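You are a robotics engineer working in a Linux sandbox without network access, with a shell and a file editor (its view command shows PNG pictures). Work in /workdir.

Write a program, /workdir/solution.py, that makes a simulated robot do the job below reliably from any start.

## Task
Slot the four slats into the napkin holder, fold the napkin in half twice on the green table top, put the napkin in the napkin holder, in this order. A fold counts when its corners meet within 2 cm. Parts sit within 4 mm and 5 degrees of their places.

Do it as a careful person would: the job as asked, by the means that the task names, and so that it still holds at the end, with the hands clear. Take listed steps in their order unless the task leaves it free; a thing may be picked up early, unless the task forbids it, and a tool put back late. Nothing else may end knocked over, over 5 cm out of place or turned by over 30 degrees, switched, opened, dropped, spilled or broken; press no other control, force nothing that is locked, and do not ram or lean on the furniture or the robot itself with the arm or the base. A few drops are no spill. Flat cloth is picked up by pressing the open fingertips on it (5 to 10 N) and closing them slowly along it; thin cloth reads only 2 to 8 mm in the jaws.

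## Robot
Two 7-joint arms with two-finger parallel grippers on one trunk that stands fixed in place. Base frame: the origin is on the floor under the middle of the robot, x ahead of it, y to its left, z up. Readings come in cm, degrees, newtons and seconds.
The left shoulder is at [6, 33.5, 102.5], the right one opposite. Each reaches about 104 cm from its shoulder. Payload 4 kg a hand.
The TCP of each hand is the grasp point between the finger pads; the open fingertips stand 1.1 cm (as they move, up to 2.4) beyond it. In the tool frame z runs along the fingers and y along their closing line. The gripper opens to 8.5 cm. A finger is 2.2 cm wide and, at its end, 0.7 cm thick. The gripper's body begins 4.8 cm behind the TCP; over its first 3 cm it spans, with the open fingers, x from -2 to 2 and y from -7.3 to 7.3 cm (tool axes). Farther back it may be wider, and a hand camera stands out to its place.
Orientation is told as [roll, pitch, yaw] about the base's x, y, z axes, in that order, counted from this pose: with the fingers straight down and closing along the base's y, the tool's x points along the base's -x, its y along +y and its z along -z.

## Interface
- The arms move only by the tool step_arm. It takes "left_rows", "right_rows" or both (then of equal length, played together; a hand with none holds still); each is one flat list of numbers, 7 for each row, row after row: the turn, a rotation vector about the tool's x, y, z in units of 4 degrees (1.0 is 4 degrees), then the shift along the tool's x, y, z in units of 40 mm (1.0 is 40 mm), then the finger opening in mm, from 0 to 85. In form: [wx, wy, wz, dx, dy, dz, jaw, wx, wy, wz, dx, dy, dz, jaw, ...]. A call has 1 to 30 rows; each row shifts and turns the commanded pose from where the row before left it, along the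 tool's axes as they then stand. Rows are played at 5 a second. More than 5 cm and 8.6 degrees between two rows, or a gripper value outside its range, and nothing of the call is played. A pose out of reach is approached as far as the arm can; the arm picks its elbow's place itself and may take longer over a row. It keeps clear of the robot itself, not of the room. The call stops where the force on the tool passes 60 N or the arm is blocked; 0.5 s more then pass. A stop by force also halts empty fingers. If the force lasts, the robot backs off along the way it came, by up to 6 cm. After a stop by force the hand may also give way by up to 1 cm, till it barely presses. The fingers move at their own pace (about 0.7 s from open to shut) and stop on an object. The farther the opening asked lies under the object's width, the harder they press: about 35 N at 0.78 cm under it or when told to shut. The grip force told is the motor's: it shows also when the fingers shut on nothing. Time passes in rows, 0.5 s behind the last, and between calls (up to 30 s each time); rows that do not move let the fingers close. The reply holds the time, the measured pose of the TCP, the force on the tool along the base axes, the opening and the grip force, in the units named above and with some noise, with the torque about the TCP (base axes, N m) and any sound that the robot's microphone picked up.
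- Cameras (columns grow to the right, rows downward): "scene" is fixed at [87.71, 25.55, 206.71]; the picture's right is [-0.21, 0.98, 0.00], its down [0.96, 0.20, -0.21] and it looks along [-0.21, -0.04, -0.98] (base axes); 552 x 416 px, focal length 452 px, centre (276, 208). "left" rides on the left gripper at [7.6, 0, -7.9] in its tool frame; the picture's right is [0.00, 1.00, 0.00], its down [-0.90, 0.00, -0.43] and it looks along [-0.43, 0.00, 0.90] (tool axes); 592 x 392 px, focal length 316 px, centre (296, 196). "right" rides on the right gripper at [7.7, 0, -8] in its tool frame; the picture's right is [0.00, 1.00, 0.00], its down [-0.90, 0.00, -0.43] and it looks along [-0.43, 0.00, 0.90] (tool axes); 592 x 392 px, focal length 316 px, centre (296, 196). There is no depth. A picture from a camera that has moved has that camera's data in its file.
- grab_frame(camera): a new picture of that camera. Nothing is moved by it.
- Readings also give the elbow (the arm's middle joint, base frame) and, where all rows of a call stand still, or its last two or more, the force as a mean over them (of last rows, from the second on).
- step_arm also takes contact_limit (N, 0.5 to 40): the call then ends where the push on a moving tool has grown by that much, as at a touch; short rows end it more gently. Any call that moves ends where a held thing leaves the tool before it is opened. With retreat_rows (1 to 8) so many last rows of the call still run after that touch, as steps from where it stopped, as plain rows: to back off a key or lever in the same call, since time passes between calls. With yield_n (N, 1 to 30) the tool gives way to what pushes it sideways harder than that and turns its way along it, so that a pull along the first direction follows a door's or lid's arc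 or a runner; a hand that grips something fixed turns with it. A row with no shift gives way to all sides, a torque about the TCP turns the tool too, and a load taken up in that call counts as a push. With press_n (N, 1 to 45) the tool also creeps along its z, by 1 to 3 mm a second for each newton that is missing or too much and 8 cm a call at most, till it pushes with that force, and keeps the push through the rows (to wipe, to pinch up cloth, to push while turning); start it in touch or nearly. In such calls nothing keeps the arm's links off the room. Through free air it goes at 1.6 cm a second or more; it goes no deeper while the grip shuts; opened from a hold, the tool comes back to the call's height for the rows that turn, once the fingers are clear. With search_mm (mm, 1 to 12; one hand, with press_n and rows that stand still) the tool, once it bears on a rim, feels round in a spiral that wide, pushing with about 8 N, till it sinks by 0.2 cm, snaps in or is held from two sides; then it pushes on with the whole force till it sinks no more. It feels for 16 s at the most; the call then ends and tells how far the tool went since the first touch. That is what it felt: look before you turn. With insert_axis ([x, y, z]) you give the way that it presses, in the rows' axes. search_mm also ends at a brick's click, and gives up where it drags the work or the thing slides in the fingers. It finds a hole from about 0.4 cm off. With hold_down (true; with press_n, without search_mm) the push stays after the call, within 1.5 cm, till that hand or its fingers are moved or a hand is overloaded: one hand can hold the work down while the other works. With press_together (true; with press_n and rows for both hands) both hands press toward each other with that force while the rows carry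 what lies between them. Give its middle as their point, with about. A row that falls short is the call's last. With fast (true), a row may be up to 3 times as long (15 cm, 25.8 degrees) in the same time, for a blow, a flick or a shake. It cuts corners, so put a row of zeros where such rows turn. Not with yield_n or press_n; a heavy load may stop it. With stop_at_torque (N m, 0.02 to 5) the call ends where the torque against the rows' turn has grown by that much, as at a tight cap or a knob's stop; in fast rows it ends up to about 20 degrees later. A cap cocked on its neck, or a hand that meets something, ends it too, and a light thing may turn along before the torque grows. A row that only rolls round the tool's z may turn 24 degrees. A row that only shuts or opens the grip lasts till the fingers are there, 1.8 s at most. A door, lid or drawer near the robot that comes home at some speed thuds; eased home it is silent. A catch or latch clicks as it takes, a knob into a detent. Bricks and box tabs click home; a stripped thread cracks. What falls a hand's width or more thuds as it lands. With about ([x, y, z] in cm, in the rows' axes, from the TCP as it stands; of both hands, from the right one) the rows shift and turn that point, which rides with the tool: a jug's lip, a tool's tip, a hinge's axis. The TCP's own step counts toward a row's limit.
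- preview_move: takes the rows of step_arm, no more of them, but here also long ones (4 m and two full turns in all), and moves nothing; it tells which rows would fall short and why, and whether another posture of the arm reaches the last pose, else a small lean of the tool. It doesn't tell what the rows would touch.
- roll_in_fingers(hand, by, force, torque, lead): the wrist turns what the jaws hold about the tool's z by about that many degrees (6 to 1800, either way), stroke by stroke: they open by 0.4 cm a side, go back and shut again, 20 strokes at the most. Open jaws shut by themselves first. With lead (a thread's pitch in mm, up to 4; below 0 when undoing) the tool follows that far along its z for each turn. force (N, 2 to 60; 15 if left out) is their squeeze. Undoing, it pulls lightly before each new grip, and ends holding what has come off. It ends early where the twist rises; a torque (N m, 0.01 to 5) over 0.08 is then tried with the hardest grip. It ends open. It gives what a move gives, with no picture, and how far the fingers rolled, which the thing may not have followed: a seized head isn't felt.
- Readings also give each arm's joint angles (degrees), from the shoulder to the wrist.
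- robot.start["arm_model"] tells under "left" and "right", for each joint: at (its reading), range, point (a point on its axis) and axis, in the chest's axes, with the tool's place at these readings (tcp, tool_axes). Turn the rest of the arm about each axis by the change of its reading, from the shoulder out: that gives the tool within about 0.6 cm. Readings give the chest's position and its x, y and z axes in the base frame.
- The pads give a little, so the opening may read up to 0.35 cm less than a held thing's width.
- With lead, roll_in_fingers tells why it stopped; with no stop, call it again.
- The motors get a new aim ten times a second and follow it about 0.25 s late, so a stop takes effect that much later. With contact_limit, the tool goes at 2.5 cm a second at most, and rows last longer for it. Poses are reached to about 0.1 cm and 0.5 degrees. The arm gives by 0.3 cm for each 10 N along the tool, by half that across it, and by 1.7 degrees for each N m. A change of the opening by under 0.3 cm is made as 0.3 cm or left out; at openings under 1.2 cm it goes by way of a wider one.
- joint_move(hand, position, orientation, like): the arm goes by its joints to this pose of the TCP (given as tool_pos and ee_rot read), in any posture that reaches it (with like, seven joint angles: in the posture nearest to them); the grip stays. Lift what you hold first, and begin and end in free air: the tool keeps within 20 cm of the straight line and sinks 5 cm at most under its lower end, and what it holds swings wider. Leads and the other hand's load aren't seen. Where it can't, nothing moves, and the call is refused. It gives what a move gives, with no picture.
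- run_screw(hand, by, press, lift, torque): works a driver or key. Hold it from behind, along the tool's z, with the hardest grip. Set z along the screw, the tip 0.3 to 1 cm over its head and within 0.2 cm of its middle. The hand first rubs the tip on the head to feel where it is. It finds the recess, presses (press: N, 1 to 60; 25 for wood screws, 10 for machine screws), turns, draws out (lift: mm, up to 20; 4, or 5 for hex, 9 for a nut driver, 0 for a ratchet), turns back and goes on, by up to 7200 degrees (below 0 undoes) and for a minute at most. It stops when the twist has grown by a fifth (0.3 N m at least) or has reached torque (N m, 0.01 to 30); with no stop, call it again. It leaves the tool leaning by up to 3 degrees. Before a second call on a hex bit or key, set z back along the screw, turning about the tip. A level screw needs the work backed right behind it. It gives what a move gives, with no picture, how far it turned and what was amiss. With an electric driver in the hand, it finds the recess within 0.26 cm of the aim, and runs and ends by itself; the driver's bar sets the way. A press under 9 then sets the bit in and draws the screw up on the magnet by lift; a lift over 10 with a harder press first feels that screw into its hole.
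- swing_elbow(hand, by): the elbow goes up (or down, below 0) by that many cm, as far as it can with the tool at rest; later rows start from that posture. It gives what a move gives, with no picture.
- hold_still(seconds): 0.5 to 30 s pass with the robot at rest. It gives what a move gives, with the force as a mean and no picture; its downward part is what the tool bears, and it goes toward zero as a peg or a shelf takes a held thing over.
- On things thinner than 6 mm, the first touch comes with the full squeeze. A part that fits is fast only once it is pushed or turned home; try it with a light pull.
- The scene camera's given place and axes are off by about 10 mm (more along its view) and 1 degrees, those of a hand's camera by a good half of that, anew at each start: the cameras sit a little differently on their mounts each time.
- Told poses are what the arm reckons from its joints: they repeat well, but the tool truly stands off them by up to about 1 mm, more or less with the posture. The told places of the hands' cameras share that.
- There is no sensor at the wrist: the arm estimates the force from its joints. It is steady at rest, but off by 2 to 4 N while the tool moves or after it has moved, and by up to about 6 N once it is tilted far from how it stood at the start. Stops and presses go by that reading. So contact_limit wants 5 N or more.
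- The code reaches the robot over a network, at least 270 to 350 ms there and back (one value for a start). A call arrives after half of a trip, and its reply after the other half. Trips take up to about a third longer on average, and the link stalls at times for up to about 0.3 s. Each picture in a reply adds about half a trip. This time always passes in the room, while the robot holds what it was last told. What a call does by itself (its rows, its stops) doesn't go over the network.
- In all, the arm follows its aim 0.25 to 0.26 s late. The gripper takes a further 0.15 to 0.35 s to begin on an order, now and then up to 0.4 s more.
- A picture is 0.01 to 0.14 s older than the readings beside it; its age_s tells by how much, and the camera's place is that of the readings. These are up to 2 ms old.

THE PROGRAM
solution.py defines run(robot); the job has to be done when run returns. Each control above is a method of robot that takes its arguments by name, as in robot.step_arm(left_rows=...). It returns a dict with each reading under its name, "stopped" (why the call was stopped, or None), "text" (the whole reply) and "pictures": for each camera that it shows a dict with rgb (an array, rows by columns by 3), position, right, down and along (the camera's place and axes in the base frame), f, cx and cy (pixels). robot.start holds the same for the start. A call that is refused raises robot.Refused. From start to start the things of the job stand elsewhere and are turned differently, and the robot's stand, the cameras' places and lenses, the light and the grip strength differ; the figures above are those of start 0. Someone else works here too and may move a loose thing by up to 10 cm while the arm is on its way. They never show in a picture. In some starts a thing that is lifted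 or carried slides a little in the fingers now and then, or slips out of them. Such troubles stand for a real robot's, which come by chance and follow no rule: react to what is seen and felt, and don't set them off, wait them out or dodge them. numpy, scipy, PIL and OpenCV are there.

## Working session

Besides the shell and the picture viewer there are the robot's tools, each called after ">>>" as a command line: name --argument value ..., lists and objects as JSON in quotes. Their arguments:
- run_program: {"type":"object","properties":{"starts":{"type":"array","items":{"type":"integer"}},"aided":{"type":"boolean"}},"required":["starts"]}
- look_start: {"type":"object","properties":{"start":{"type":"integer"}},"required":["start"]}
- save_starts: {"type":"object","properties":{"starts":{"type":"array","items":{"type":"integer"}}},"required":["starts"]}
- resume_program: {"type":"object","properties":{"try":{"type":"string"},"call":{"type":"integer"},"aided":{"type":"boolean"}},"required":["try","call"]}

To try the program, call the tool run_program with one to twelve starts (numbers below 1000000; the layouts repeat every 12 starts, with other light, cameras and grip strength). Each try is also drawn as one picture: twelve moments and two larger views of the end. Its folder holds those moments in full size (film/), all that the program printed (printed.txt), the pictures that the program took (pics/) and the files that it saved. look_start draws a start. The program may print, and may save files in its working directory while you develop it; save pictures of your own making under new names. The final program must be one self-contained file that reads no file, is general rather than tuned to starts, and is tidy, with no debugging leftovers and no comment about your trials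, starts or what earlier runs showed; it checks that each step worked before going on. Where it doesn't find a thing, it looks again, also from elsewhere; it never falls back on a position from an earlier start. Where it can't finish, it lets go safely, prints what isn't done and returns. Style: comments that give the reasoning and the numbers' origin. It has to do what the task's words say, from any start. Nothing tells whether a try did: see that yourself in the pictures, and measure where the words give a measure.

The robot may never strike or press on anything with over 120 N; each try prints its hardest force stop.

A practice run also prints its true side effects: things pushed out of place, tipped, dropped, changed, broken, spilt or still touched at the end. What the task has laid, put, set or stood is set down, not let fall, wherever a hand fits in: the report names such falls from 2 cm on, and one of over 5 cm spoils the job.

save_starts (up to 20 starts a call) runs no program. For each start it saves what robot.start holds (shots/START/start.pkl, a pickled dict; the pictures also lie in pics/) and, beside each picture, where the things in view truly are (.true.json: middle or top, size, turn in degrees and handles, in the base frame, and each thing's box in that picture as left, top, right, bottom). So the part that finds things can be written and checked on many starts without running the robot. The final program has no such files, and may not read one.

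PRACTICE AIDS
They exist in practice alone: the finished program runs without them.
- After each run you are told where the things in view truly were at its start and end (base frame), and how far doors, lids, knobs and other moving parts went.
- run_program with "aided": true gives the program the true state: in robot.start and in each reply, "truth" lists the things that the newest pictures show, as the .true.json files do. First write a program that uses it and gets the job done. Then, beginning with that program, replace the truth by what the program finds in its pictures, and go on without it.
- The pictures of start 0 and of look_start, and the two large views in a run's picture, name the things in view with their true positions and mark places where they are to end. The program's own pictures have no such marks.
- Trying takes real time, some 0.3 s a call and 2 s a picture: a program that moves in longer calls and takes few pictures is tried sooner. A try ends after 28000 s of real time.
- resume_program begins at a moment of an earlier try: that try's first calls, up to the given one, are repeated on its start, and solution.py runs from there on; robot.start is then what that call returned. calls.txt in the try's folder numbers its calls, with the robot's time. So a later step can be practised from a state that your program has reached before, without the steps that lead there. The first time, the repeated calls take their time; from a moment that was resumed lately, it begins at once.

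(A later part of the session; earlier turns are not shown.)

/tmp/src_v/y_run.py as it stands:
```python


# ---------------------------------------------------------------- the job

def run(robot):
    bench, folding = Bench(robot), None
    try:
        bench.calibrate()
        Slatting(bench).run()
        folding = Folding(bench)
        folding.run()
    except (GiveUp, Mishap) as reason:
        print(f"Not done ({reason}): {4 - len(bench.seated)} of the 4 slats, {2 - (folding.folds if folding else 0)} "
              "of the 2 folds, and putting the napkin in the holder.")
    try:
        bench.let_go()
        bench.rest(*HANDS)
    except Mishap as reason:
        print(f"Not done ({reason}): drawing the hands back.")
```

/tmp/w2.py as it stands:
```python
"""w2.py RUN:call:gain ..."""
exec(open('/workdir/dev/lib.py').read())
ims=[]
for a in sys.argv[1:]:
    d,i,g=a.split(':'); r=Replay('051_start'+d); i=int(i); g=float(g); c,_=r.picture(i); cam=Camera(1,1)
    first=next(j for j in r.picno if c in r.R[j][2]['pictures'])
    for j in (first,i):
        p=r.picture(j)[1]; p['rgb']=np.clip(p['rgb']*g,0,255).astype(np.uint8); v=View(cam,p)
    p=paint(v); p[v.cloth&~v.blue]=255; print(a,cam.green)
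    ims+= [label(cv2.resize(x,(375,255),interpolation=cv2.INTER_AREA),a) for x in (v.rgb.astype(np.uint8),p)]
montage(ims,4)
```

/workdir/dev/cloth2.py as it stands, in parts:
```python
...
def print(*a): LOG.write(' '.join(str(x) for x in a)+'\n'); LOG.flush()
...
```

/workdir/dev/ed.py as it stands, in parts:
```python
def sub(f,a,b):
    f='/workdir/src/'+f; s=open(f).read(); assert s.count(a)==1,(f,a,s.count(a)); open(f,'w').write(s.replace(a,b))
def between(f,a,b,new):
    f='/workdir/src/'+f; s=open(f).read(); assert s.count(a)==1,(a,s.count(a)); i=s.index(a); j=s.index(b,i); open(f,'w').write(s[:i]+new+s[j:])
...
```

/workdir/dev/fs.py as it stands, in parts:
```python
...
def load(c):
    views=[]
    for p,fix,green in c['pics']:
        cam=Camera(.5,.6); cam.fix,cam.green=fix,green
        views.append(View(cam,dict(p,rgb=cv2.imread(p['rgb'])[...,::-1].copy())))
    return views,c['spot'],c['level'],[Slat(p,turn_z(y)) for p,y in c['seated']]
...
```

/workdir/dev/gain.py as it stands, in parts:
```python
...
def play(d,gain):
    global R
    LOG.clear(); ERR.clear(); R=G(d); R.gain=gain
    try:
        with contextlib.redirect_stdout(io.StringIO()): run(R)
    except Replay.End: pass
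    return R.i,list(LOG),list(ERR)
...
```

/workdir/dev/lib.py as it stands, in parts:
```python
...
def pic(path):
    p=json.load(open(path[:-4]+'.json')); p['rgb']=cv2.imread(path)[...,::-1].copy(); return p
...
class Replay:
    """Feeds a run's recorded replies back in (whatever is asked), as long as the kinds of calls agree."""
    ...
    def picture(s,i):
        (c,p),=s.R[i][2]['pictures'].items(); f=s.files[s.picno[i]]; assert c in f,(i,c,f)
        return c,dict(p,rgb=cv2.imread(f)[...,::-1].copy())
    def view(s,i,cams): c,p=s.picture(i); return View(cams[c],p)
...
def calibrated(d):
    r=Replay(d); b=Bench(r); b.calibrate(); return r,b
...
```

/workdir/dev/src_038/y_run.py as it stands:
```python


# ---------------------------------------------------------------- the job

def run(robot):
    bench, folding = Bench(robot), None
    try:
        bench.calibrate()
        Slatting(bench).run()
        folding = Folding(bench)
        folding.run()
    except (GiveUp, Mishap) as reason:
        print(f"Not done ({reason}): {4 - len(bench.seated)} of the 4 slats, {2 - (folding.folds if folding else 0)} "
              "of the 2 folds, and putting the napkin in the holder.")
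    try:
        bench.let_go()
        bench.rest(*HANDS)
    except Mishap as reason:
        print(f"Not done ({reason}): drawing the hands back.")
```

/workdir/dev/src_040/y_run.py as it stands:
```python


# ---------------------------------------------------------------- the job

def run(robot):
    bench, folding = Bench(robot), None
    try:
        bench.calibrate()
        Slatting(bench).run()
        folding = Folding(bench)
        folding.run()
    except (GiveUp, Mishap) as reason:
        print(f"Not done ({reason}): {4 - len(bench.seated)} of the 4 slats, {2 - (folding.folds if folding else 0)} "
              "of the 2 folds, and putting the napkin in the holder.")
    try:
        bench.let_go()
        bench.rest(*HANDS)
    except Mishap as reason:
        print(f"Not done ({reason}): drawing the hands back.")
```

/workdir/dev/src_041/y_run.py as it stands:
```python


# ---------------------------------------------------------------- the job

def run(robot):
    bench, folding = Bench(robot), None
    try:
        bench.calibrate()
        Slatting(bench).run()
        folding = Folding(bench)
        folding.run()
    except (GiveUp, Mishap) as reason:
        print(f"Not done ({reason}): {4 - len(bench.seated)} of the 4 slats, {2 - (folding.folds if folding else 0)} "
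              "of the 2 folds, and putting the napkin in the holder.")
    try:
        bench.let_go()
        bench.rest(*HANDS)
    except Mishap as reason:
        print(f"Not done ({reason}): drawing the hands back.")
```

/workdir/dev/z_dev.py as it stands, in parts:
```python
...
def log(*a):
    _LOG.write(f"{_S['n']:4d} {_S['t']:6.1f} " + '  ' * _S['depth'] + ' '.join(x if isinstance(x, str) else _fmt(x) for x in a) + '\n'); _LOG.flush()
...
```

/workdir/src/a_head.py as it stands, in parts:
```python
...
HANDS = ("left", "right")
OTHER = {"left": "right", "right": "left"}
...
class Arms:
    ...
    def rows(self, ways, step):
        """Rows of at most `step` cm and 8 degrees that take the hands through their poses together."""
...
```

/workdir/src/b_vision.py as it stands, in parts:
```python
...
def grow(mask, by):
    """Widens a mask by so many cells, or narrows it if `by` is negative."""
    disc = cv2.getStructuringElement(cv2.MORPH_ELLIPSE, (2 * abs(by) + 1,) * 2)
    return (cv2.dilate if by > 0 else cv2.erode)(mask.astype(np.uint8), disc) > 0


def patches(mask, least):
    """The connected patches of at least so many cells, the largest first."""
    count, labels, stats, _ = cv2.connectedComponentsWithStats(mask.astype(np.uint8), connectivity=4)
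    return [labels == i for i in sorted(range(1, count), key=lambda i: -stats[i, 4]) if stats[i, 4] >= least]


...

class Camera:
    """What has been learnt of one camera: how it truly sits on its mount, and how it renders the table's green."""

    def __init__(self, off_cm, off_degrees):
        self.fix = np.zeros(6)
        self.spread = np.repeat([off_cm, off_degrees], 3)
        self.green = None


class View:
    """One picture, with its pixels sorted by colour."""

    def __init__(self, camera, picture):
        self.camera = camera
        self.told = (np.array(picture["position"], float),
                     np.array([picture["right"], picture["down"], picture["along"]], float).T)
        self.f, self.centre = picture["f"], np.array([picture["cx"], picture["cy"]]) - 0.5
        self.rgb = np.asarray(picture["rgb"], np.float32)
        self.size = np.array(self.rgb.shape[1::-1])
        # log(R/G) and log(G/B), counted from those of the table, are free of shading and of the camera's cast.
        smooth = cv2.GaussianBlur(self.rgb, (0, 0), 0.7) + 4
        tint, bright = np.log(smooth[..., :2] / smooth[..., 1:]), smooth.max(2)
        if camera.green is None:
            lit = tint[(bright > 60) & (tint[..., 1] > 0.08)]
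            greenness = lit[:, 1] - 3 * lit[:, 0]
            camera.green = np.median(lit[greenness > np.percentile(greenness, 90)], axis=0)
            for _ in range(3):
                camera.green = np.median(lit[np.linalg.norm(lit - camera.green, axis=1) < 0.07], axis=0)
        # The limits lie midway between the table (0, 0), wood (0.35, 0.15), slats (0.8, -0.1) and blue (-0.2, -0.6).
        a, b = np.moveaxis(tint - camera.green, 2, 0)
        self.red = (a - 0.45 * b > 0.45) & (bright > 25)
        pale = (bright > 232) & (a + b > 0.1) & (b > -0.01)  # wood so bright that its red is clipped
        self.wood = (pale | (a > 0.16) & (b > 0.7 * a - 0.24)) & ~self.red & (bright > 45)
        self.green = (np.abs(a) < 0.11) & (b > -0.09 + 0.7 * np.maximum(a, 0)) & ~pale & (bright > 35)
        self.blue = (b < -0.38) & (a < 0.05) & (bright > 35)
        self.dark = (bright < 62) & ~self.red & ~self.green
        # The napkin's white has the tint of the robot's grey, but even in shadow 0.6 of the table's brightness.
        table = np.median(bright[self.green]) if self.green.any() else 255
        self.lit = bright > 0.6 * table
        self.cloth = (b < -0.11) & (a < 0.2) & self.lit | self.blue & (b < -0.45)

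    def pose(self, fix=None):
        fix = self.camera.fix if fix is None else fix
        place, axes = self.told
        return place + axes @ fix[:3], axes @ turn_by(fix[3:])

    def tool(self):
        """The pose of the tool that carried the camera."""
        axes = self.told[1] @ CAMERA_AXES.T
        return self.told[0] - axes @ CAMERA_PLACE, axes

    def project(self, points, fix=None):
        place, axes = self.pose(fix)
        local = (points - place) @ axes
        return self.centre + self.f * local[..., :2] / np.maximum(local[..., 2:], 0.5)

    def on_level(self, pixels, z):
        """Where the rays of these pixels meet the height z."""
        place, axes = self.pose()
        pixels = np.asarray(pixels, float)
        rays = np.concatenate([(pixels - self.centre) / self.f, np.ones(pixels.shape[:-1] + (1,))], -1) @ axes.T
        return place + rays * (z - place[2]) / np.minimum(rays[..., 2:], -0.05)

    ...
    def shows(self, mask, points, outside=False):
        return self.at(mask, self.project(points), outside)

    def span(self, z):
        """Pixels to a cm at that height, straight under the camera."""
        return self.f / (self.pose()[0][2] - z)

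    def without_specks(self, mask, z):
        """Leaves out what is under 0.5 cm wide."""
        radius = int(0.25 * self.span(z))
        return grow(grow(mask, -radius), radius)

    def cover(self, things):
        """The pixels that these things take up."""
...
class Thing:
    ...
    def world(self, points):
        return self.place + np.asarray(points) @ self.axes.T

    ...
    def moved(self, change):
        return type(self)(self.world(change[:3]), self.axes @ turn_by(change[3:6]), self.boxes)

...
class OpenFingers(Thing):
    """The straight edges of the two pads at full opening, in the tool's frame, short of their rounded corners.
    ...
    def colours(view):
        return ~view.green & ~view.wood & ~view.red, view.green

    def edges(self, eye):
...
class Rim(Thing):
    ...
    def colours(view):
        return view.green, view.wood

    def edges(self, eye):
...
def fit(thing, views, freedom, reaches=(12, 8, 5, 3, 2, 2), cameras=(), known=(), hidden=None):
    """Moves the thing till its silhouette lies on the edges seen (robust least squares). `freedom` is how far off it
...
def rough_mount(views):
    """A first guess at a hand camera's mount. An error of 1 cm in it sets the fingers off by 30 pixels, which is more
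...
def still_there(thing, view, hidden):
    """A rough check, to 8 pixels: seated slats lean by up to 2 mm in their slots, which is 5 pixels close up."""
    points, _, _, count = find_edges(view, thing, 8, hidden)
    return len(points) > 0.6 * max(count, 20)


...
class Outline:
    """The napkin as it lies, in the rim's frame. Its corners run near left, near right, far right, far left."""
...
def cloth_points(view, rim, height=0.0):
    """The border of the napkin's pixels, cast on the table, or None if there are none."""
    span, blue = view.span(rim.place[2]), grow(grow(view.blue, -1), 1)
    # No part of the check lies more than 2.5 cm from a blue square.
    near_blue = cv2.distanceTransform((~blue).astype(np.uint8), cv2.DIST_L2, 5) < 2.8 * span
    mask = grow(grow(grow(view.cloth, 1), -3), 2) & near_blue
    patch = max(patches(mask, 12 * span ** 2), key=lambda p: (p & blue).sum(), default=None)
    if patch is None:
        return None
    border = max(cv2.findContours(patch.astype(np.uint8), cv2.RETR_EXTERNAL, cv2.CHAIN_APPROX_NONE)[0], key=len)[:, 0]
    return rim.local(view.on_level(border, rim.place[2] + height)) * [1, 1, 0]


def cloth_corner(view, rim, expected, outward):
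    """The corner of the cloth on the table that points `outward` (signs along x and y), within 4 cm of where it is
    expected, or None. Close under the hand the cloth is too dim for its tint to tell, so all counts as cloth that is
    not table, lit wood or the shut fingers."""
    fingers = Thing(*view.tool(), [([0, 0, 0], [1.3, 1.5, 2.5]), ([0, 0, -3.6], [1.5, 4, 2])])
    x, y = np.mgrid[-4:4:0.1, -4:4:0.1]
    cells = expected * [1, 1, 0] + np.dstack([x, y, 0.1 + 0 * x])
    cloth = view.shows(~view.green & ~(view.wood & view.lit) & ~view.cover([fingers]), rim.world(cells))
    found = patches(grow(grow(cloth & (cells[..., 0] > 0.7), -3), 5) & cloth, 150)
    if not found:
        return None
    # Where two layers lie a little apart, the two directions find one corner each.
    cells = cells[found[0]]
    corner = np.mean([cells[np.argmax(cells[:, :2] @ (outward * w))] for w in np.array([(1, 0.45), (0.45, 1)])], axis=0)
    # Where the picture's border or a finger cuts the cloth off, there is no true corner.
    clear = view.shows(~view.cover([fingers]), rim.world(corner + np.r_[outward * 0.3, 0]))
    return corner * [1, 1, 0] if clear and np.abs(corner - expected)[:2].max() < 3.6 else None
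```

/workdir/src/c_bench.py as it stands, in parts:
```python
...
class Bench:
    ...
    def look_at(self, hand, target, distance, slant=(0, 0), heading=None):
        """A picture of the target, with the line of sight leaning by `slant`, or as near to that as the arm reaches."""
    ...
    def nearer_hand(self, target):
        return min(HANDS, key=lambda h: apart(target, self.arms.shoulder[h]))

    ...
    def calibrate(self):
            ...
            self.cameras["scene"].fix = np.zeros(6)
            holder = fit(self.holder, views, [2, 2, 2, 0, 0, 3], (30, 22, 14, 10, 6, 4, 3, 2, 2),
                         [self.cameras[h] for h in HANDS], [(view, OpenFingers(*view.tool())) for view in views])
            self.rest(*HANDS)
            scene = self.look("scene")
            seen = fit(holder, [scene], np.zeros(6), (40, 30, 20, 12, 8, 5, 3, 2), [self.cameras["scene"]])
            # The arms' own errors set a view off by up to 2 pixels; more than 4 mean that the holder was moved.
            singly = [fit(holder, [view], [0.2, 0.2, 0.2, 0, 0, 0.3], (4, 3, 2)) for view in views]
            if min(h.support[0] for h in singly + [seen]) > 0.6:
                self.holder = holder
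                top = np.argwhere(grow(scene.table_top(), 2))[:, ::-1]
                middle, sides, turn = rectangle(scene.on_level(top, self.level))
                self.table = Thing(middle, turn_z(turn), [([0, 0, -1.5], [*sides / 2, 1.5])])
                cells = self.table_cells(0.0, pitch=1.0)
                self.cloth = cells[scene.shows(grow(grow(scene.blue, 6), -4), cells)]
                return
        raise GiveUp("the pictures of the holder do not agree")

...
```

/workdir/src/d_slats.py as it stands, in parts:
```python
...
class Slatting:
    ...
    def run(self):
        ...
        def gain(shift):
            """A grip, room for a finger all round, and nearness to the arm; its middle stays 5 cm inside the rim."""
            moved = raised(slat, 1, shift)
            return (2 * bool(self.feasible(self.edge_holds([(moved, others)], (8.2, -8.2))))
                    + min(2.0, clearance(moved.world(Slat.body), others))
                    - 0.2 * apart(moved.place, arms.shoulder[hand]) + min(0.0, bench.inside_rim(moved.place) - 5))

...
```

View /workdir/z.png

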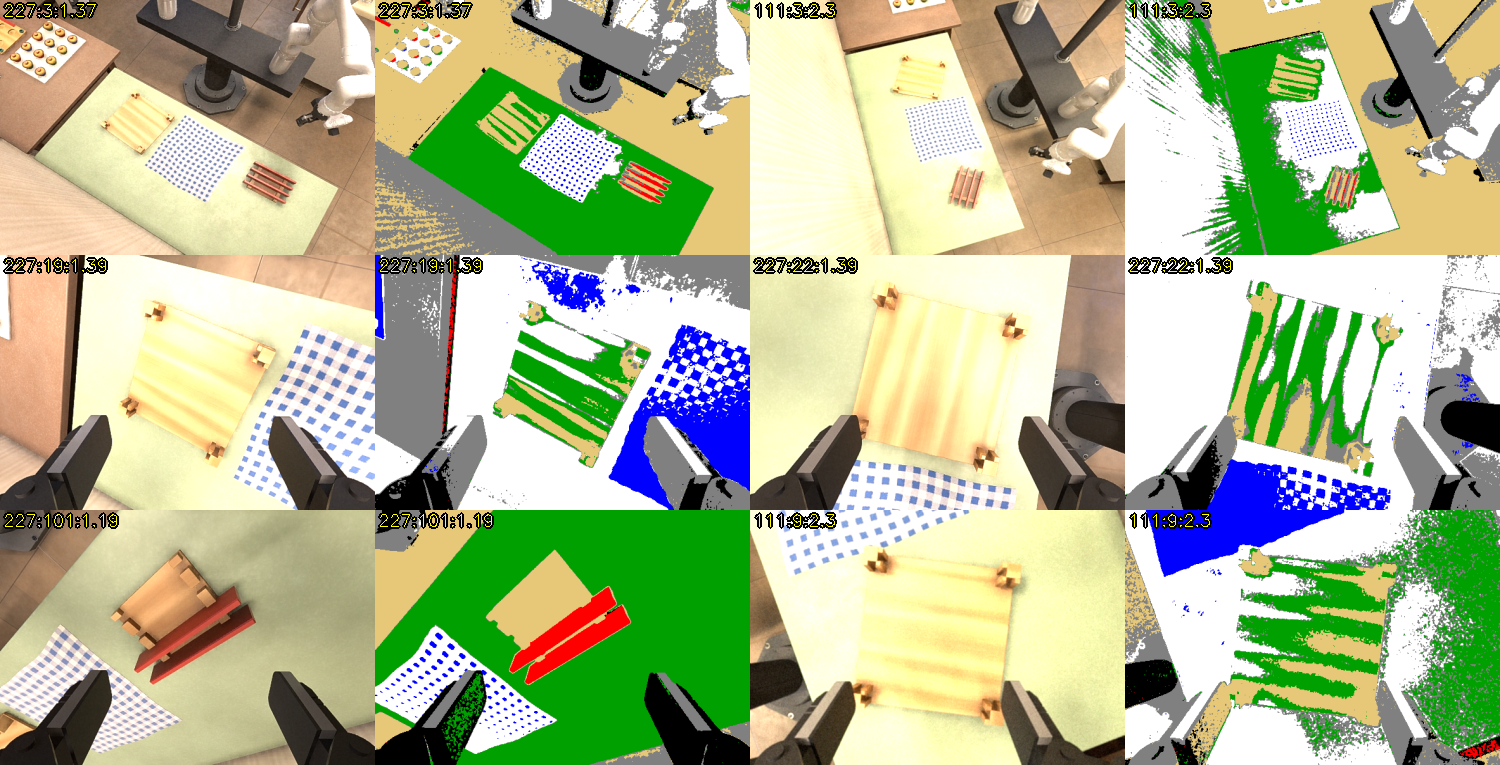

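```bash
cd /workdir; python - <<'E'
import pickle,numpy as np
R=pickle.load(open('dev/scr.pkl','rb'))
for c in('scene','left','right'):
    for k in 'ab':
        print(c,k,np.percentile([r[c+'_'+k] for r in R.values() if c+'_'+k in r],[0,1,5,50,95,99,100]).round(2))
for k in 'ab': print(k,'left-scene',np.percentile([r['left_'+k]-r['scene_'+k] for r in R.values() if 'left_'+k in r],[0,1,5,50,95,99,100]).round(2))
E
```

```text
scene a [-0.15 -0.1  -0.07 -0.02  0.03  0.08  0.09]
scene b [0.13 0.15 0.17 0.25 0.31 0.33 0.35]
left a [-0.11 -0.09 -0.08 -0.02  0.02  0.07  0.11]
left b [0.15 0.16 0.19 0.27 0.33 0.35 0.37]
right a [-0.11 -0.09 -0.08 -0.02  0.03  0.04  0.06]
right b [0.15 0.16 0.18 0.26 0.32 0.33 0.37]
a left-scene [-0.1  -0.09 -0.06 -0.01  0.04  0.1   0.11]
b left-scene [-0.03 -0.03 -0.03  0.01  0.06  0.09  0.09]
```

```bash
cd /workdir; export OMP_NUM_THREADS=1 OPENBLAS_NUM_THREADS=1; cp -r src dev/src_051; cat dev/ed.py; cat > /tmp/ed1.py <<'E'
exec(open('/workdir/dev/ed.py').read())
sub(B,'''        self.green = None


class View''','''        self.green = None
        self.dazzled = False  # so overexposed that the table and the holder's base look alike

    def learn(self, tint, bright):
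        """From the first picture, which shows mostly table: its tint is the commonest among the greenest pixels.
        Clipped pixels have lost their tint; if they are many, the search starts from the table's usual one."""
        self.dazzled = np.percentile(bright, 65) > 252
        lit = tint[(bright > 0.3 * np.percentile(bright, 90)) & (bright < 252) & (tint[..., 1] > 0.08)]
        greenness = lit[:, 1] - 3 * lit[:, 0]
        self.green = [-0.02, 0.25] if self.dazzled else np.median(lit[greenness > np.percentile(greenness, 90)], axis=0)
        for _ in range(3):
            self.green = np.median([self.green, *lit[np.linalg.norm(lit - self.green, axis=1) < 0.07]], axis=0)


class View''')
sub(B,'''            lit = tint[(bright > 60) & (tint[..., 1] > 0.08)]
            greenness = lit[:, 1] - 3 * lit[:, 0]
            camera.green = np.median(lit[greenness > np.percentile(greenness, 90)], axis=0)
            for _ in range(3):
                camera.green = np.median(lit[np.linalg.norm(lit - camera.green, axis=1) < 0.07], axis=0)
''','''            camera.learn(tint, bright)
''')
sub(B,'''        pale = (bright > 232) & (a + b > 0.1) & (b > -0.01)  # wood so bright that its red is clipped
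''','''        clipped = smooth > 252
        pale = (bright > 232) & (a + b > np.where(clipped[..., 0], 0.04, 0.1)) & (b > -0.01)  # wood whose red is clipped
''')
sub(B,'''        self.blue = (b < -0.38) & (a < 0.05) & (bright > 35)
''','''        self.blue = ((b < -0.38) & (a < 0.05) | clipped[..., 2] & (a < -0.12)) & (bright > 35)
        self.green |= camera.dazzled & clipped[..., 1] & ~self.wood & ~self.blue
''')
sub(B,'''    near_blue = cv2.distanceTransform((~blue).astype(np.uint8), cv2.DIST_L2, 5) < 2.8 * span
    mask = grow(grow(grow(view.cloth, 1), -3), 2) & near_blue
''','''    from_blue = cv2.distanceTransform((~blue).astype(np.uint8), cv2.DIST_L2, 5) / span
    # Where glare makes the table as white as the cloth, the hem is put midway: it lies 0 or 1.4 cm past the last square.
    glare = grow(grow(view.cloth & (view.rgb[..., 1] > 245) & (from_blue > 2.8), -1), int(2.8 * span))
    mask = grow(grow(grow(view.cloth | view.blue, 1), -3), 2) & (from_blue < np.where(glare, 0.9, 2.8))
''')
E
python /tmp/ed1.py;  python /tmp/w2.py 227:3:1.37 111:3:2.3 227:19:1.39 160:6:1 164:170:1 111:9:2.3 160:9:1 227:45:1.7
```

```text
def sub(f,a,b):
    f='/workdir/src/'+f; s=open(f).read(); assert s.count(a)==1,(f,a,s.count(a)); open(f,'w').write(s.replace(a,b))
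def between(f,a,b,new):
    f='/workdir/src/'+f; s=open(f).read(); assert s.count(a)==1,(a,s.count(a)); i=s.index(a); j=s.index(b,i); open(f,'w').write(s[:i]+new+s[j:])
A,B,C,D,E,Y='a_head.py b_vision.py c_bench.py d_slats.py e_napkin.py y_run.py'.split()
227:3:1.37 [0.01 0.25]
111:3:2.3 [-0.    0.34]
227:19:1.39 [0.   0.27]
160:6:1 [-0.04  0.18]
164:170:1 [-0.05  0.23]
111:9:2.3 [0.   0.35]
160:9:1 [-0.04  0.18]
227:45:1.7 [0.06 0.21]
16 (1020, 1500, 3)
```

View /workdir/z.png

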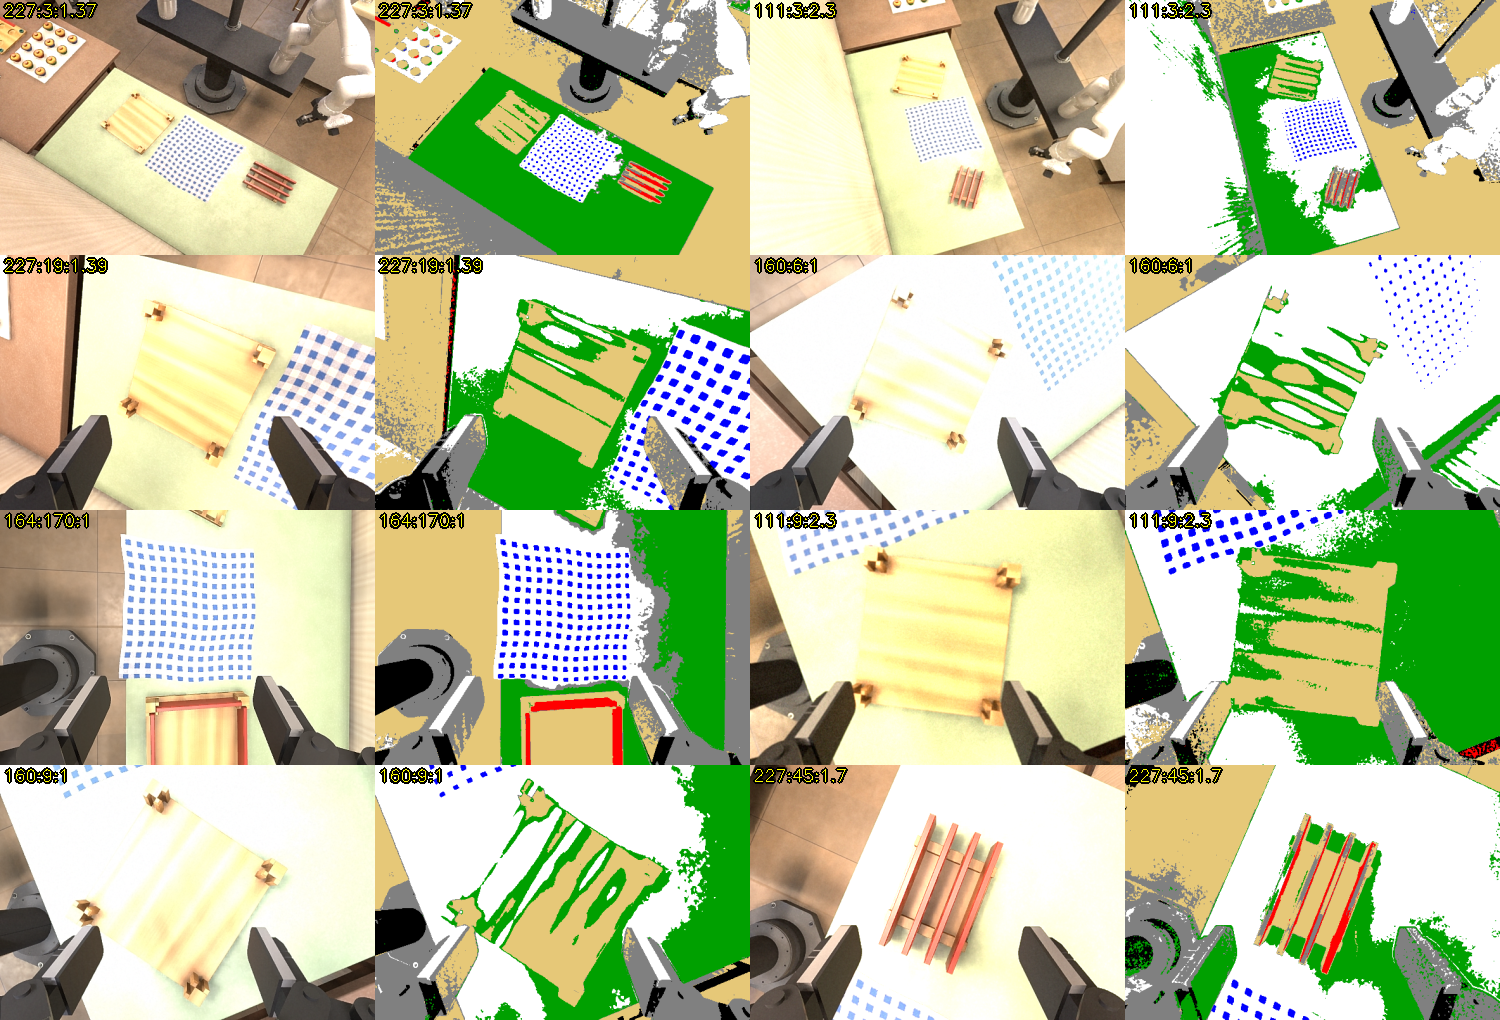

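```bash
cd /workdir; export OMP_NUM_THREADS=1 OPENBLAS_NUM_THREADS=1; cat > /tmp/ed2.py <<'E'
exec(open('/workdir/dev/ed.py').read())
between(B,'class Camera:','    def pose(self, fix=None):','''def shades(rgb):
    """Each pixel's tint, as log(R/G) and log(G/B), which is free of shading; its brightness; its clipped channels."""
    smooth = cv2.GaussianBlur(rgb, (0, 0), 0.7) + 4
    return np.log(smooth[..., :2] / smooth[..., 1:]), smooth.max(2), smooth > 252


class Camera:
    """What has been learnt of one camera: how it truly sits on its mount, and how it renders the table."""

    def __init__(self, off_cm, off_degrees):
        self.fix = np.zeros(6)
        self.spread = np.repeat([off_cm, off_degrees], 3)
        self.green = None  # the table's tint
        self.gain = 1.0  # brings an underexposed camera up to the limits of brightness in View
        self.dazzled = False  # so overexposed that table, holder and the napkin's white look alike

    def learn(self, rgb):
        """The table is the commonest tint among the greenest pixels. Clipped pixels have lost theirs; if they take up
        much of the picture, the search starts from the tint that a neutral camera gives it."""
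        self.gain = max(1.0, 130 / np.percentile(rgb.max(2), 80))
        tint, bright, clipped = shades(rgb * self.gain)
        self.dazzled = clipped[..., 1].mean() > 0.3
        lit = tint[(bright > 60) & ~clipped.any(2) & (tint[..., 1] > 0.08)]
        greenness = lit[:, 1] - 3 * lit[:, 0]
        self.green = [-0.02, 0.25] if self.dazzled else np.median(lit[greenness > np.percentile(greenness, 90)], axis=0)
        for _ in range(3):
            self.green = np.median(np.vstack([self.green, lit[np.linalg.norm(lit - self.green, axis=1) < 0.07]]), axis=0)


class View:
    """One picture, with its pixels sorted by colour."""

    def __init__(self, camera, picture):
        self.camera = camera
        self.told = (np.array(picture["position"], float),
                     np.array([picture["right"], picture["down"], picture["along"]], float).T)
        self.f, self.centre = picture["f"], np.array([picture["cx"], picture["cy"]]) - 0.5
        self.rgb = np.array(picture["rgb"], np.float32)
        self.size = np.array(self.rgb.shape[1::-1])
        if camera.green is None:
            camera.learn(self.rgb)
        self.rgb *= camera.gain
        tint, bright, clipped = shades(self.rgb)
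        # Counted from the table's, the tints are free of the camera's cast. The limits lie midway between the table
        # (0, 0), wood (0.35, 0.15), slats (0.8, -0.1) and blue (-0.2, -0.6); with a channel clipped, all are paler.
        a, b = np.moveaxis(tint - camera.green, 2, 0)
        self.red = ((a - 0.45 * b > 0.45) | clipped[..., 0] & (a > 0.22) & (b < -0.1)) & (bright > 25)
        pale = (bright > 232) & (a + b > np.where(clipped[..., 0], 0.04, 0.1)) & (b > -0.01)
        self.wood = (pale | (a > 0.16) & (b > 0.7 * a - 0.24)) & ~self.red & (bright > 45)
        self.blue = ((b < -0.38) & (a < 0.05) | clipped[..., 2] & (a < -0.12)) & (bright > 35)
        self.green = (np.abs(a) < 0.11) & (b > -0.09 + 0.7 * np.maximum(a, 0)) & ~pale & (bright > 35)
        self.green |= camera.dazzled & clipped[..., 1] & ~self.wood & ~self.blue
        self.dark = (bright < 62) & ~self.red & ~self.green
        # The napkin's white has the tint of the robot's grey, but even in shadow 0.6 of the table's brightness.
        table = np.median(bright[self.green]) if self.green.any() else 255
        self.lit = bright > 0.6 * table
        self.cloth = (b < -0.11) & (a < 0.2) & self.lit | self.blue & (b < -0.45)

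''')
E
python /tmp/ed2.py; cat > /tmp/c.py <<'E'
exec(open('/workdir/dev/lib.py').read())
def load(d,gain):
    r=Replay(d); cams={h:Camera(.5,.6) for h in HANDS}; V=[]
    for i in list(r.picno)[1:9]:
        c,p=r.picture(i); p['rgb']=np.clip(p['rgb']*gain.get(c,1.),0,255).astype(np.uint8); V.append(View(cams[c],p))
    return cams,V
def err(v,f0):
    t=v.tool(); P=np.array([t[0]+t[1][:,2]*z for z in (3,10)]+[v.told[0]+v.told[1]@[x,0,45] for x in (0,25)])
    d=np.linalg.norm(v.project(P)-v.project(P,f0),axis=1)*((P-v.told[0])@v.told[1][:,2])/v.f
    return d.round(2)
for d in sys.argv[1:]:
    r,b=calibrated(d); H=b.holder
    for h in HANDS:
      cams,V=load(d,{}); v0=[v for v in V if v.camera is cams[h]][0]; tb=np.median(v0.rgb[...,1][v0.green]); out=''
      for T in (tb,265,340):
        res=[]
        for mode in 'AB':
            cams,V=load(d,{h:T/tb}); own=[v for v in V if v.camera is cams[h]]
            for k in HANDS: cams[k].fix=rough_mount([v for v in V if v.camera is cams[k]])
            use=V if mode=='A' else [v for v in V if v not in own]
            o=fit(H.moved([.7,-.5,.6,0,0,1]),use,[2,2,2,0,0,3],(30,22,14,10,6,4,3,2,2),[cams[k] for k in HANDS],[(v,OpenFingers(*v.tool())) for v in V])
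            res.append(f"{mode} {err(own[0],b.cameras[h].fix)} h{np.linalg.norm(o.place-H.place):.2f}")
        print(d[4:],h[0],int(T),int(cams[h].dazzled),*res,flush=True)
E
python /tmp/c.py 051_start227 051_start18 > /tmp/c1 2>&1 & python /tmp/c.py 051_start111 051_start201 > /tmp/c2 2>&1; wait; cat /tmp/c1 /tmp/c2
```

```text
start227 l 202 0 A [0. 0. 0. 0.] h0.00 B [0.02 0.07 0.27 0.27] h0.06
start227 l 265 1 A [0.   0.01 0.01 0.01] h0.09 B [0.02 0.08 0.28 0.28] h0.06
start227 l 340 1 A [0.01 0.01 0.01 0.02] h0.06 B [0.03 0.08 0.27 0.29] h0.06
start227 r 191 0 A [0. 0. 0. 0.] h0.00 B [0.01 0.03 0.12 0.16] h0.10
start227 r 265 1 A [0.   0.   0.01 0.02] h0.04 B [0.01 0.03 0.11 0.14] h0.10
start227 r 340 1 A [0.02 0.01 0.03 0.02] h0.09 B [0.02 0.02 0.11 0.16] h0.10
start18 l 174 0 A [0. 0. 0. 0.] h0.00 B [0.01 0.03 0.1  0.11] h0.05
start18 l 265 1 A [0.01 0.   0.02 0.03] h0.05 B [0.01 0.04 0.15 0.2 ] h0.05
start18 l 340 1 A [0.   0.01 0.01 0.05] h0.05 B [0.01 0.04 0.13 0.15] h0.05
start18 r 173 0 A [0. 0. 0. 0.] h0.00 B [0.   0.   0.01 0.01] h0.06
start18 r 265 1 A [0.   0.01 0.04 0.05] h0.05 B [0.   0.   0.01 0.02] h0.06
start18 r 340 1 A [0.   0.01 0.01 0.02] h0.05 B [0.01 0.02 0.08 0.08] h0.06
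start111 l 120 0 A [0. 0. 0. 0.] h0.00 B [0.02 0.07 0.26 0.26] h0.06
start111 l 265 1 A [0.   0.01 0.06 0.06] h0.08 B [0.03 0.1  0.34 0.33] h0.06
start111 l 340 1 A [0.01 0.02 0.04 0.05] h0.06 B [0.05 0.15 0.52 0.5 ] h0.06
start111 r 122 0 A [0. 0. 0. 0.] h0.00 B [0.01 0.03 0.12 0.15] h0.08
start111 r 265 1 A [0.01 0.01 0.02 0.02] h0.04 B [0.01 0.04 0.19 0.27] h0.08
start111 r 340 1 A [0.02 0.02 0.07 0.09] h0.07 B [0.02 0.05 0.19 0.27] h0.08
start201 l 135 0 A [0. 0. 0. 0.] h0.00 B [0.01 0.03 0.13 0.16] h0.12
start201 l 265 1 A [0.01 0.02 0.08 0.1 ] h0.11 B [0.   0.03 0.12 0.15] h0.12
start201 l 340 1 A [0.03 0.03 0.09 0.11] h0.12 B [0.02 0.02 0.09 0.12] h0.12
start201 r 155 0 A [0. 0. 0. 0.] h0.00 B [0.01 0.03 0.1  0.1 ] h0.15
start201 r 265 1 A [0.01 0.04 0.14 0.14] h0.11 B [0.01 0.04 0.16 0.16] h0.15
start201 r 340 1 A [0.   0.   0.   0.01] h0.13 B [0.01 0.05 0.2  0.21] h0.15
```

```bash
cd /workdir; export OMP_NUM_THREADS=1 OPENBLAS_NUM_THREADS=1; cat > /tmp/d.py <<'E'
exec(open('/workdir/dev/lib.py').read())
import os
seen=set(); rows=[]
for path in sorted(glob.glob('/workdir/runs/*_start*'),reverse=True):
    d=path.split('/')[-1]; s=d.split('start')[1]
    if s in seen or not os.path.exists(path+'/pics'): continue
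    fs=[f for f in sorted(glob.glob(path+'/pics/*.png')) if not f.split('/')[-1].startswith('000')]
    if len(fs)<9: continue
    seen.add(s)
    for c in ('scene','left','right'):
        f=[f for f in fs if c in f.split('/')[-1]]
        if not f: continue
        p=pic(f[0]); cam=Camera(1,1); v=View(cam,p); cl=shades(v.rgb)[2]
        rows.append((round(cl[...,1].mean(),3),round(cl[...,0].mean(),2),s,c,int(np.median(v.rgb[...,1][v.green])),round(cam.gain,2)))
rows.sort(reverse=True); print(len(rows)); [print(*r) for r in rows[:10]]; print(sorted((r[5],r[2],r[3]) for r in rows)[-5:])
r=Replay('051_start227'); q=Replay('051_start111')
for R in (r,q):
  for i in (3,6,19):
    c,p=R.picture(i); v=View(Camera(1,1),p); tb=np.median(v.rgb[...,1][v.green])
    print(c,[(T,round(shades(np.clip(v.rgb*(T/tb),0,255))[2][...,1].mean(),2)) for T in (210,225,240,255,270)])
E
python /tmp/d.py | sed 's/np.float[36][24]//g'
```

```text
213
0.692 0.73 160 right 255 1.0
0.141 0.19 164 left 226 1.0
0.065 0.1 1 right 200 1.0
0.037 0.07 218 scene 214 1.0
0.029 0.12 56 right 195 1.0
0.026 0.12 13 left 204 1.0
0.026 0.08 25 right 199 1.0
0.026 0.07 6 right 166 1.0
0.022 0.12 51 right 192 1.0
0.021 0.11 41 left 193 1.0
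[(1.0, '7', 'right'), (1.0, '8', 'left'), (1.0, '8', 'right'), (1.0, '9', 'left'), (1.0, '9', 'right')]
scene [(210, (0.03)), (225, (0.06)), (240, (0.13)), (255, (0.23)), (270, (0.31))]
right [(210, (0.04)), (225, (0.13)), (240, (0.26)), (255, (0.45)), (270, (0.57))]
left [(210, (0.02)), (225, (0.07)), (240, (0.2)), (255, (0.31)), (270, (0.39))]
scene [(210, (0.02)), (225, (0.06)), (240, (0.22)), (255, (0.4)), (270, (0.47))]
right [(210, (0.04)), (225, (0.12)), (240, (0.25)), (255, (0.51)), (270, (0.64))]
left [(210, (0.07)), (225, (0.17)), (240, (0.24)), (255, (0.32)), (270, (0.41))]
```

```bash
cd /workdir; export OMP_NUM_THREADS=1 OPENBLAS_NUM_THREADS=1; cat > /tmp/ed3.py <<'E'
exec(open('/workdir/dev/ed.py').read())
sub(B,'''        self.green |= camera.dazzled & clipped[..., 1] & ~self.wood & ~self.blue
''','''        self.burnt = clipped[..., 1] & (b < -0.06) & ~self.blue  # white with overexposure: table or napkin
''')
sub(B,'''        return ~view.green & ~view.wood & ~view.red, view.green
''','''        return ~view.green & ~view.burnt & ~view.wood & ~view.red, view.green | view.burnt
''')
sub(B,'''        return view.green, view.wood
''','''        return view.green | view.burnt, view.wood
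''')
sub(B,'''    def without_specks(self, mask, z):''','''    def distance_to(self, mask, z):
        """Of each pixel from the mask's patches, in cm at that height."""
        return cv2.distanceTransform((~grow(grow(mask, -1), 1)).astype(np.uint8), cv2.DIST_L2, 5) / self.span(z)

    def glare(self, z):
        """Table that is burnt as white as the napkin. The hem lies 0 or 1.4 cm past the last blue squares, so where the
        two whites merge it is put midway, with a little more for the squares' blur."""
        from_blue = self.distance_to(self.blue, z)
        return (self.distance_to(self.burnt & (from_blue > 2.8), z) < 2.8) & (from_blue > 0.9)

    def without_specks(self, mask, z):''')
between(B,'    span, blue = view.span(rim.place[2]), grow','    if patch is None:','''    level = rim.place[2]
    # No part of the check lies more than 2.5 cm from a blue square.
    mask = grow(grow(grow(view.cloth | view.blue, 1), -3), 2) & (view.distance_to(view.blue, level) < 2.8)
    patch = max(patches(mask & ~view.glare(level), 12 * view.span(level) ** 2), key=lambda p: (p & view.blue).sum(),
                default=None)
''')
sub(B,'view.on_level(border, rim.place[2] + height)','view.on_level(border, level + height)')
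sub(B,'''    cloth = view.shows(~view.green & ~(view.wood & view.lit) & ~view.cover([fingers]), rim.world(cells))
''','''    table = view.green | view.glare(rim.place[2])
    cloth = view.shows(~table & ~(view.wood & view.lit) & ~view.cover([fingers]), rim.world(cells))
''')
sub(B,'''    return len(points) > 0.6 * max(count, 20)
''','''    return len(points) > (0.1 if view.camera.dazzled else 0.6) * max(count, 20)
''')
sub(B,'''5 pixels close up."""''','''5 pixels close up.
    A dazzled camera sees the edges only in places."""''')
sub(B,"clipped[..., 1].mean() > 0.3","clipped[..., 1].mean() > 0.22")
sub(C,'''            if min(h.support[0] for h in singly + [seen]) > 0.6:
''','''            if all(h.support[0] > 0.6 or view.camera.dazzled for h, view in zip(singly + [seen], views + [scene])):
''')
sub(C,'''        for _ in range(3):
            view = self.look_at(hand or self.nearer_hand(self.holder.place), self.holder.place, 36)
''','''        hand = hand or self.nearer_hand(self.holder.place)
        for _ in range(3):
            view = self.look_at(OTHER[hand] if self.cameras[hand].dazzled else hand, self.holder.place, 36)
''')
E
python /tmp/ed3.py; (python dev/gain.py 051_start227 left:70 left:225 left:240 scene:70 scene:225 scene:240 scene:255 > /tmp/g1.txt 2>&1) & python dev/gain.py 051_start111 right:70 right:225 right:240 left:225 left:235 scene:225 scene:240 scene:255 > /tmp/g2.txt 2>&1; wait; cat /tmp/g1.txt /tmp/g2.txt | sed 's/np.float64//g'
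```

```text
051_start227 {'scene': (175.0), 'left': (202.0), 'right': (191.0)} 293 294 []
  left:70 ENDS 106 [] close_on:1.50 seat:0.06
  left:225 ENDS 106 [] close_on:1.43 seat:0.06
  left:240 ENDS 106 [] close_on:1.39 seat:0.09
  scene:70 ENDS 147 [] close_on:0.00 seat:0.00 stand:13.51
  scene:225 ENDS 106 [] close_on:1.44 seat:0.00
  scene:240 ENDS 106 [] close_on:1.44 seat:0.00
  scene:255 ENDS 3 [] 
051_start111 {'scene': (122.0), 'left': (120.0), 'right': (122.0)} 293 294 []
  right:70 ok [] close_on:0.01 seat:0.01 stand:0.00 slide:0.00 scoop:0.01 fold:0.00 release:0.08 fold_over:0.11 put_away:0.01
  right:225 ok [] close_on:0.02 seat:0.06 stand:0.05 slide:0.04 scoop:0.04 fold:0.12 release:0.12 fold_over:0.06 put_away:0.04
Traceback (most recent call last):
  File "/workdir/dev/gain.py", line 32, in <module>
    c,b=a.split(':'); n,L,E=play(d,{c:float(b)/base[c]}); dev={}
                            ~~~~^^^^^^^^^^^^^^^^^^^^^^^^
  File "/workdir/dev/gain.py", line 24, in play
    with contextlib.redirect_stdout(io.StringIO()): run(R)
                                                    ~~~^^^
  File "/workdir/src/y_run.py", line 9, in run
    Slatting(bench).run()
    ~~~~~~~~~~~~~~~~~~~^^
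  File "/workdir/src/d_slats.py", line 89, in run
    view = bench.inspect_holder(hand)
  File "/workdir/src/c_bench.py", line 163, in inspect_holder
    view = self.look_at(OTHER[hand] if self.cameras[hand].dazzled else hand, self.holder.place, 36)
  File "/workdir/src/c_bench.py", line 82, in look_at
    return self.look(hand)
           ~~~~~~~~~^^^^^^
  File "/workdir/src/c_bench.py", line 62, in look
    return View(self.cameras[camera], self.robot.grab_frame(camera=camera)["pictures"][camera])
                                      ~~~~~~~~~~~~~~~~~~~~~~~~~~~~~~~~~~~~~~~~~~~~~~~~^^^^^^^^
KeyError: 'left'
```

```bash
cd /workdir; export OMP_NUM_THREADS=1 OPENBLAS_NUM_THREADS=1; sed -i 's/except Replay.End: pass/except (Replay.End,KeyError): pass/' dev/gain.py; cat > dev/gain2.py <<'E'
"""cloth vision under gain, against the same pictures as they were"""
exec(open('/workdir/dev/lib.py').read())
import io,contextlib
TS=(225,240,265,300,340)
_V=View.__init__
def init(s,cam,p):
    _V(s,cam,p); s.p=p
    if not hasattr(cam,'first'): cam.first=s
View.__init__=init
def scaled(v,T):
    f=v.camera.first; g=T/np.median(f.rgb[...,1][f.green]); cam=Camera(1,1); cam.fix=v.camera.fix
    sc=lambda p:dict(p,rgb=np.clip(p['rgb']*float(g),0,255).astype(np.uint8))
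    View(cam,sc(f.p)); return View(cam,sc(v.p))
_cp,_cc=cloth_points,cloth_corner; OUT=[]
def cloth_points(v,rim,h=0.):
    p=_cp(v,rim,h)
    if p is not None and v.size[0]>560:
        o=Outline(p); s=''
        for T in TS:
            q=_cp(scaled(v,T),rim,h)
            if q is None: s+=' None'; continue
            u=Outline(q); s+=' | n%.1f s%.1f,%.1f f%.2f'%(np.abs(u.corners-o.corners)[:2].max(),*(u.sides-o.sides),u.fullness)
        OUT.append(f'{R.i} pts'+s)
    return p
def cloth_corner(v,rim,e,out):
    p=_cc(v,rim,e,out); s=''
    for T in TS:
        q=_cc(scaled(v,T),rim,e,out); s+=' None' if q is None or p is None else ' %.1f,%.1f'%tuple((q-p)[:2])
    OUT.append(f'{R.i} corner'+s); return p
for d in sys.argv[1:]:
    R=Replay(d); OUT.clear()
    try: run(R)
    except (Replay.End,KeyError): pass
    print(d,R.i,len(R.R)); print('\n'.join(OUT))
E
python dev/gain2.py 051_start111 > /tmp/g1.txt 2>&1 & python dev/gain2.py 051_start201 > /tmp/g2.txt 2>&1; wait; cat /tmp/g1.txt /tmp/g2.txt
```

```text
051_start111 293 294
186 pts | n0.8 s-0.2,0.1 f0.92 | n0.6 s-0.3,-0.0 f0.92 | n0.6 s-0.1,0.0 f0.92 | n0.8 s0.6,0.4 f0.91 | n0.8 s0.6,0.9 f0.90
196 pts | n0.0 s-0.2,0.1 f0.93 | n0.1 s-0.2,-0.1 f0.93 | n0.1 s0.3,0.0 f0.92 | n0.1 s0.6,0.6 f0.91 | n0.3 s0.6,0.5 f0.91
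206 corner 0.0,0.0 0.0,0.0 0.0,0.0 0.0,0.0 -0.5,-0.8
208 corner 0.0,0.0 0.0,0.0 0.0,0.0 0.0,0.0 0.0,0.0
214 pts | n0.7 s0.6,-0.1 f0.89 | n0.7 s0.6,-0.1 f0.90 | n0.6 s0.7,0.0 f0.91 | n0.6 s1.3,0.5 f0.89 | n1.1 s1.3,0.4 f0.88
225 pts | n0.5 s0.0,0.1 f0.92 | n0.5 s0.2,0.5 f0.91 | n0.5 s0.6,0.5 f0.90 | n0.5 s0.5,0.7 f0.89 | n0.5 s0.5,1.1 f0.87
235 pts | n0.1 s0.0,0.6 f0.90 | n0.1 s-0.0,0.5 f0.90 | n0.1 s-0.0,0.5 f0.91 | n0.1 s0.1,0.8 f0.90 | n0.7 s0.4,0.7 f0.87
243 corner 0.1,-0.1 0.0,0.0 0.1,-0.1 -0.4,-0.8 -0.3,-0.8
245 corner 0.0,0.0 0.0,0.0 0.0,0.0 -0.0,-0.1 -0.5,0.3
251 pts | n0.1 s-0.0,0.1 f0.88 | n0.4 s0.9,0.4 f0.84 | n0.9 s2.6,-0.7 f0.83 | n0.9 s3.3,-0.5 f0.82 | n0.9 s1.0,1.2 f0.81
262 pts | n0.3 s0.2,-0.0 f0.89 | n0.6 s1.3,-0.4 f0.88 | n0.6 s0.5,0.8 f0.89 | n0.6 s1.6,0.8 f0.87 | n0.6 s1.1,1.2 f0.86
277 pts | n0.1 s0.4,-0.2 f0.90 | n0.1 s0.6,-0.4 f0.90 | n0.1 s0.4,0.3 f0.88 | n0.3 s0.9,0.9 f0.86 | n0.3 s1.0,1.0 f0.86
292 pts | n0.1 s-0.1,-0.0 f0.87 | n0.0 s-0.1,-0.0 f0.87 | n0.0 s-0.0,0.0 f0.87 | n0.2 s-0.1,0.1 f0.88 | n0.3 s-0.0,0.2 f0.88
051_start201 299 300
189 pts | n0.6 s-0.3,-0.1 f0.90 | n0.6 s-0.2,-0.1 f0.89 | n0.6 s0.4,0.6 f0.87 | n0.6 s0.5,0.6 f0.89 | n0.8 s0.4,0.6 f0.89
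192 pts | n0.5 s-0.1,0.6 f0.91 | n0.8 s0.3,0.5 f0.91 | n0.8 s0.9,0.5 f0.91 | n0.8 s0.7,0.5 f0.91 | n0.8 s0.8,0.4 f0.91
202 pts | n0.1 s0.0,0.5 f0.92 | n0.1 s0.6,0.4 f0.92 | n0.1 s0.6,0.4 f0.93 | n0.1 s0.6,0.3 f0.92 | n0.3 s0.6,0.3 f0.92
212 corner 0.0,0.0 0.0,0.0 0.0,0.0 -0.5,-1.0 -0.5,-0.8
214 corner 0.0,0.0 0.0,0.0 0.0,0.0 0.0,0.0 0.0,0.0
220 pts | n0.8 s0.4,0.2 f0.92 | n0.8 s0.6,0.2 f0.92 | n0.8 s1.1,0.3 f0.91 | n0.8 s1.1,0.2 f0.91 | n0.7 s1.1,0.3 f0.91
231 pts | n0.7 s0.5,0.5 f0.91 | n0.7 s0.5,1.0 f0.90 | n0.7 s0.5,0.8 f0.91 | n0.7 s0.5,0.8 f0.90 | n0.7 s0.4,0.8 f0.91
241 pts | n0.0 s0.2,0.6 f0.91 | n0.0 s0.0,0.4 f0.92 | n0.0 s-0.0,0.5 f0.91 | n0.0 s0.4,0.8 f0.90 | n0.1 s0.1,0.9 f0.91
249 corner 0.0,0.0 0.0,0.0 -0.3,0.0 -0.4,0.2 -0.8,0.7
251 corner -0.1,0.1 -0.1,0.1 0.1,0.1 -0.5,0.4 -0.4,0.5
257 pts | n1.7 s2.7,0.2 f0.84 | n1.7 s2.7,0.6 f0.84 | n1.7 s2.5,0.6 f0.83 | n0.5 s0.9,0.6 f0.88 | n0.5 s1.0,0.7 f0.88
268 pts | n0.6 s0.5,0.6 f0.90 | n0.6 s1.1,0.6 f0.89 | n0.6 s1.1,0.6 f0.89 | n0.6 s1.1,0.6 f0.87 | n0.8 s0.8,0.9 f0.89
283 pts | n0.0 s0.0,-0.0 f0.91 | n0.0 s0.4,0.6 f0.87 | n0.2 s0.9,0.6 f0.89 | n0.2 s0.9,0.6 f0.89 | n0.3 s1.2,0.1 f0.89
298 pts | n0.0 s0.0,0.0 f0.89 | n0.0 s0.0,0.0 f0.89 | n0.0 s0.0,0.0 f0.89 | n0.1 s0.0,0.0 f0.89 | n0.1 s0.0,0.1 f0.89
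```

```bash
cd /workdir; export OMP_NUM_THREADS=1 OPENBLAS_NUM_THREADS=1; python /tmp/w2.py 111:251:2.2 201:257:1.67 201:192:1.67 201:268:1.8
```

```text
111:251:2.2 [-0.    0.35]
201:257:1.67 [-0.05  0.25]
201:192:1.67 [-0.05  0.25]
201:268:1.8 [-0.04  0.25]
8 (510, 1500, 3)
```

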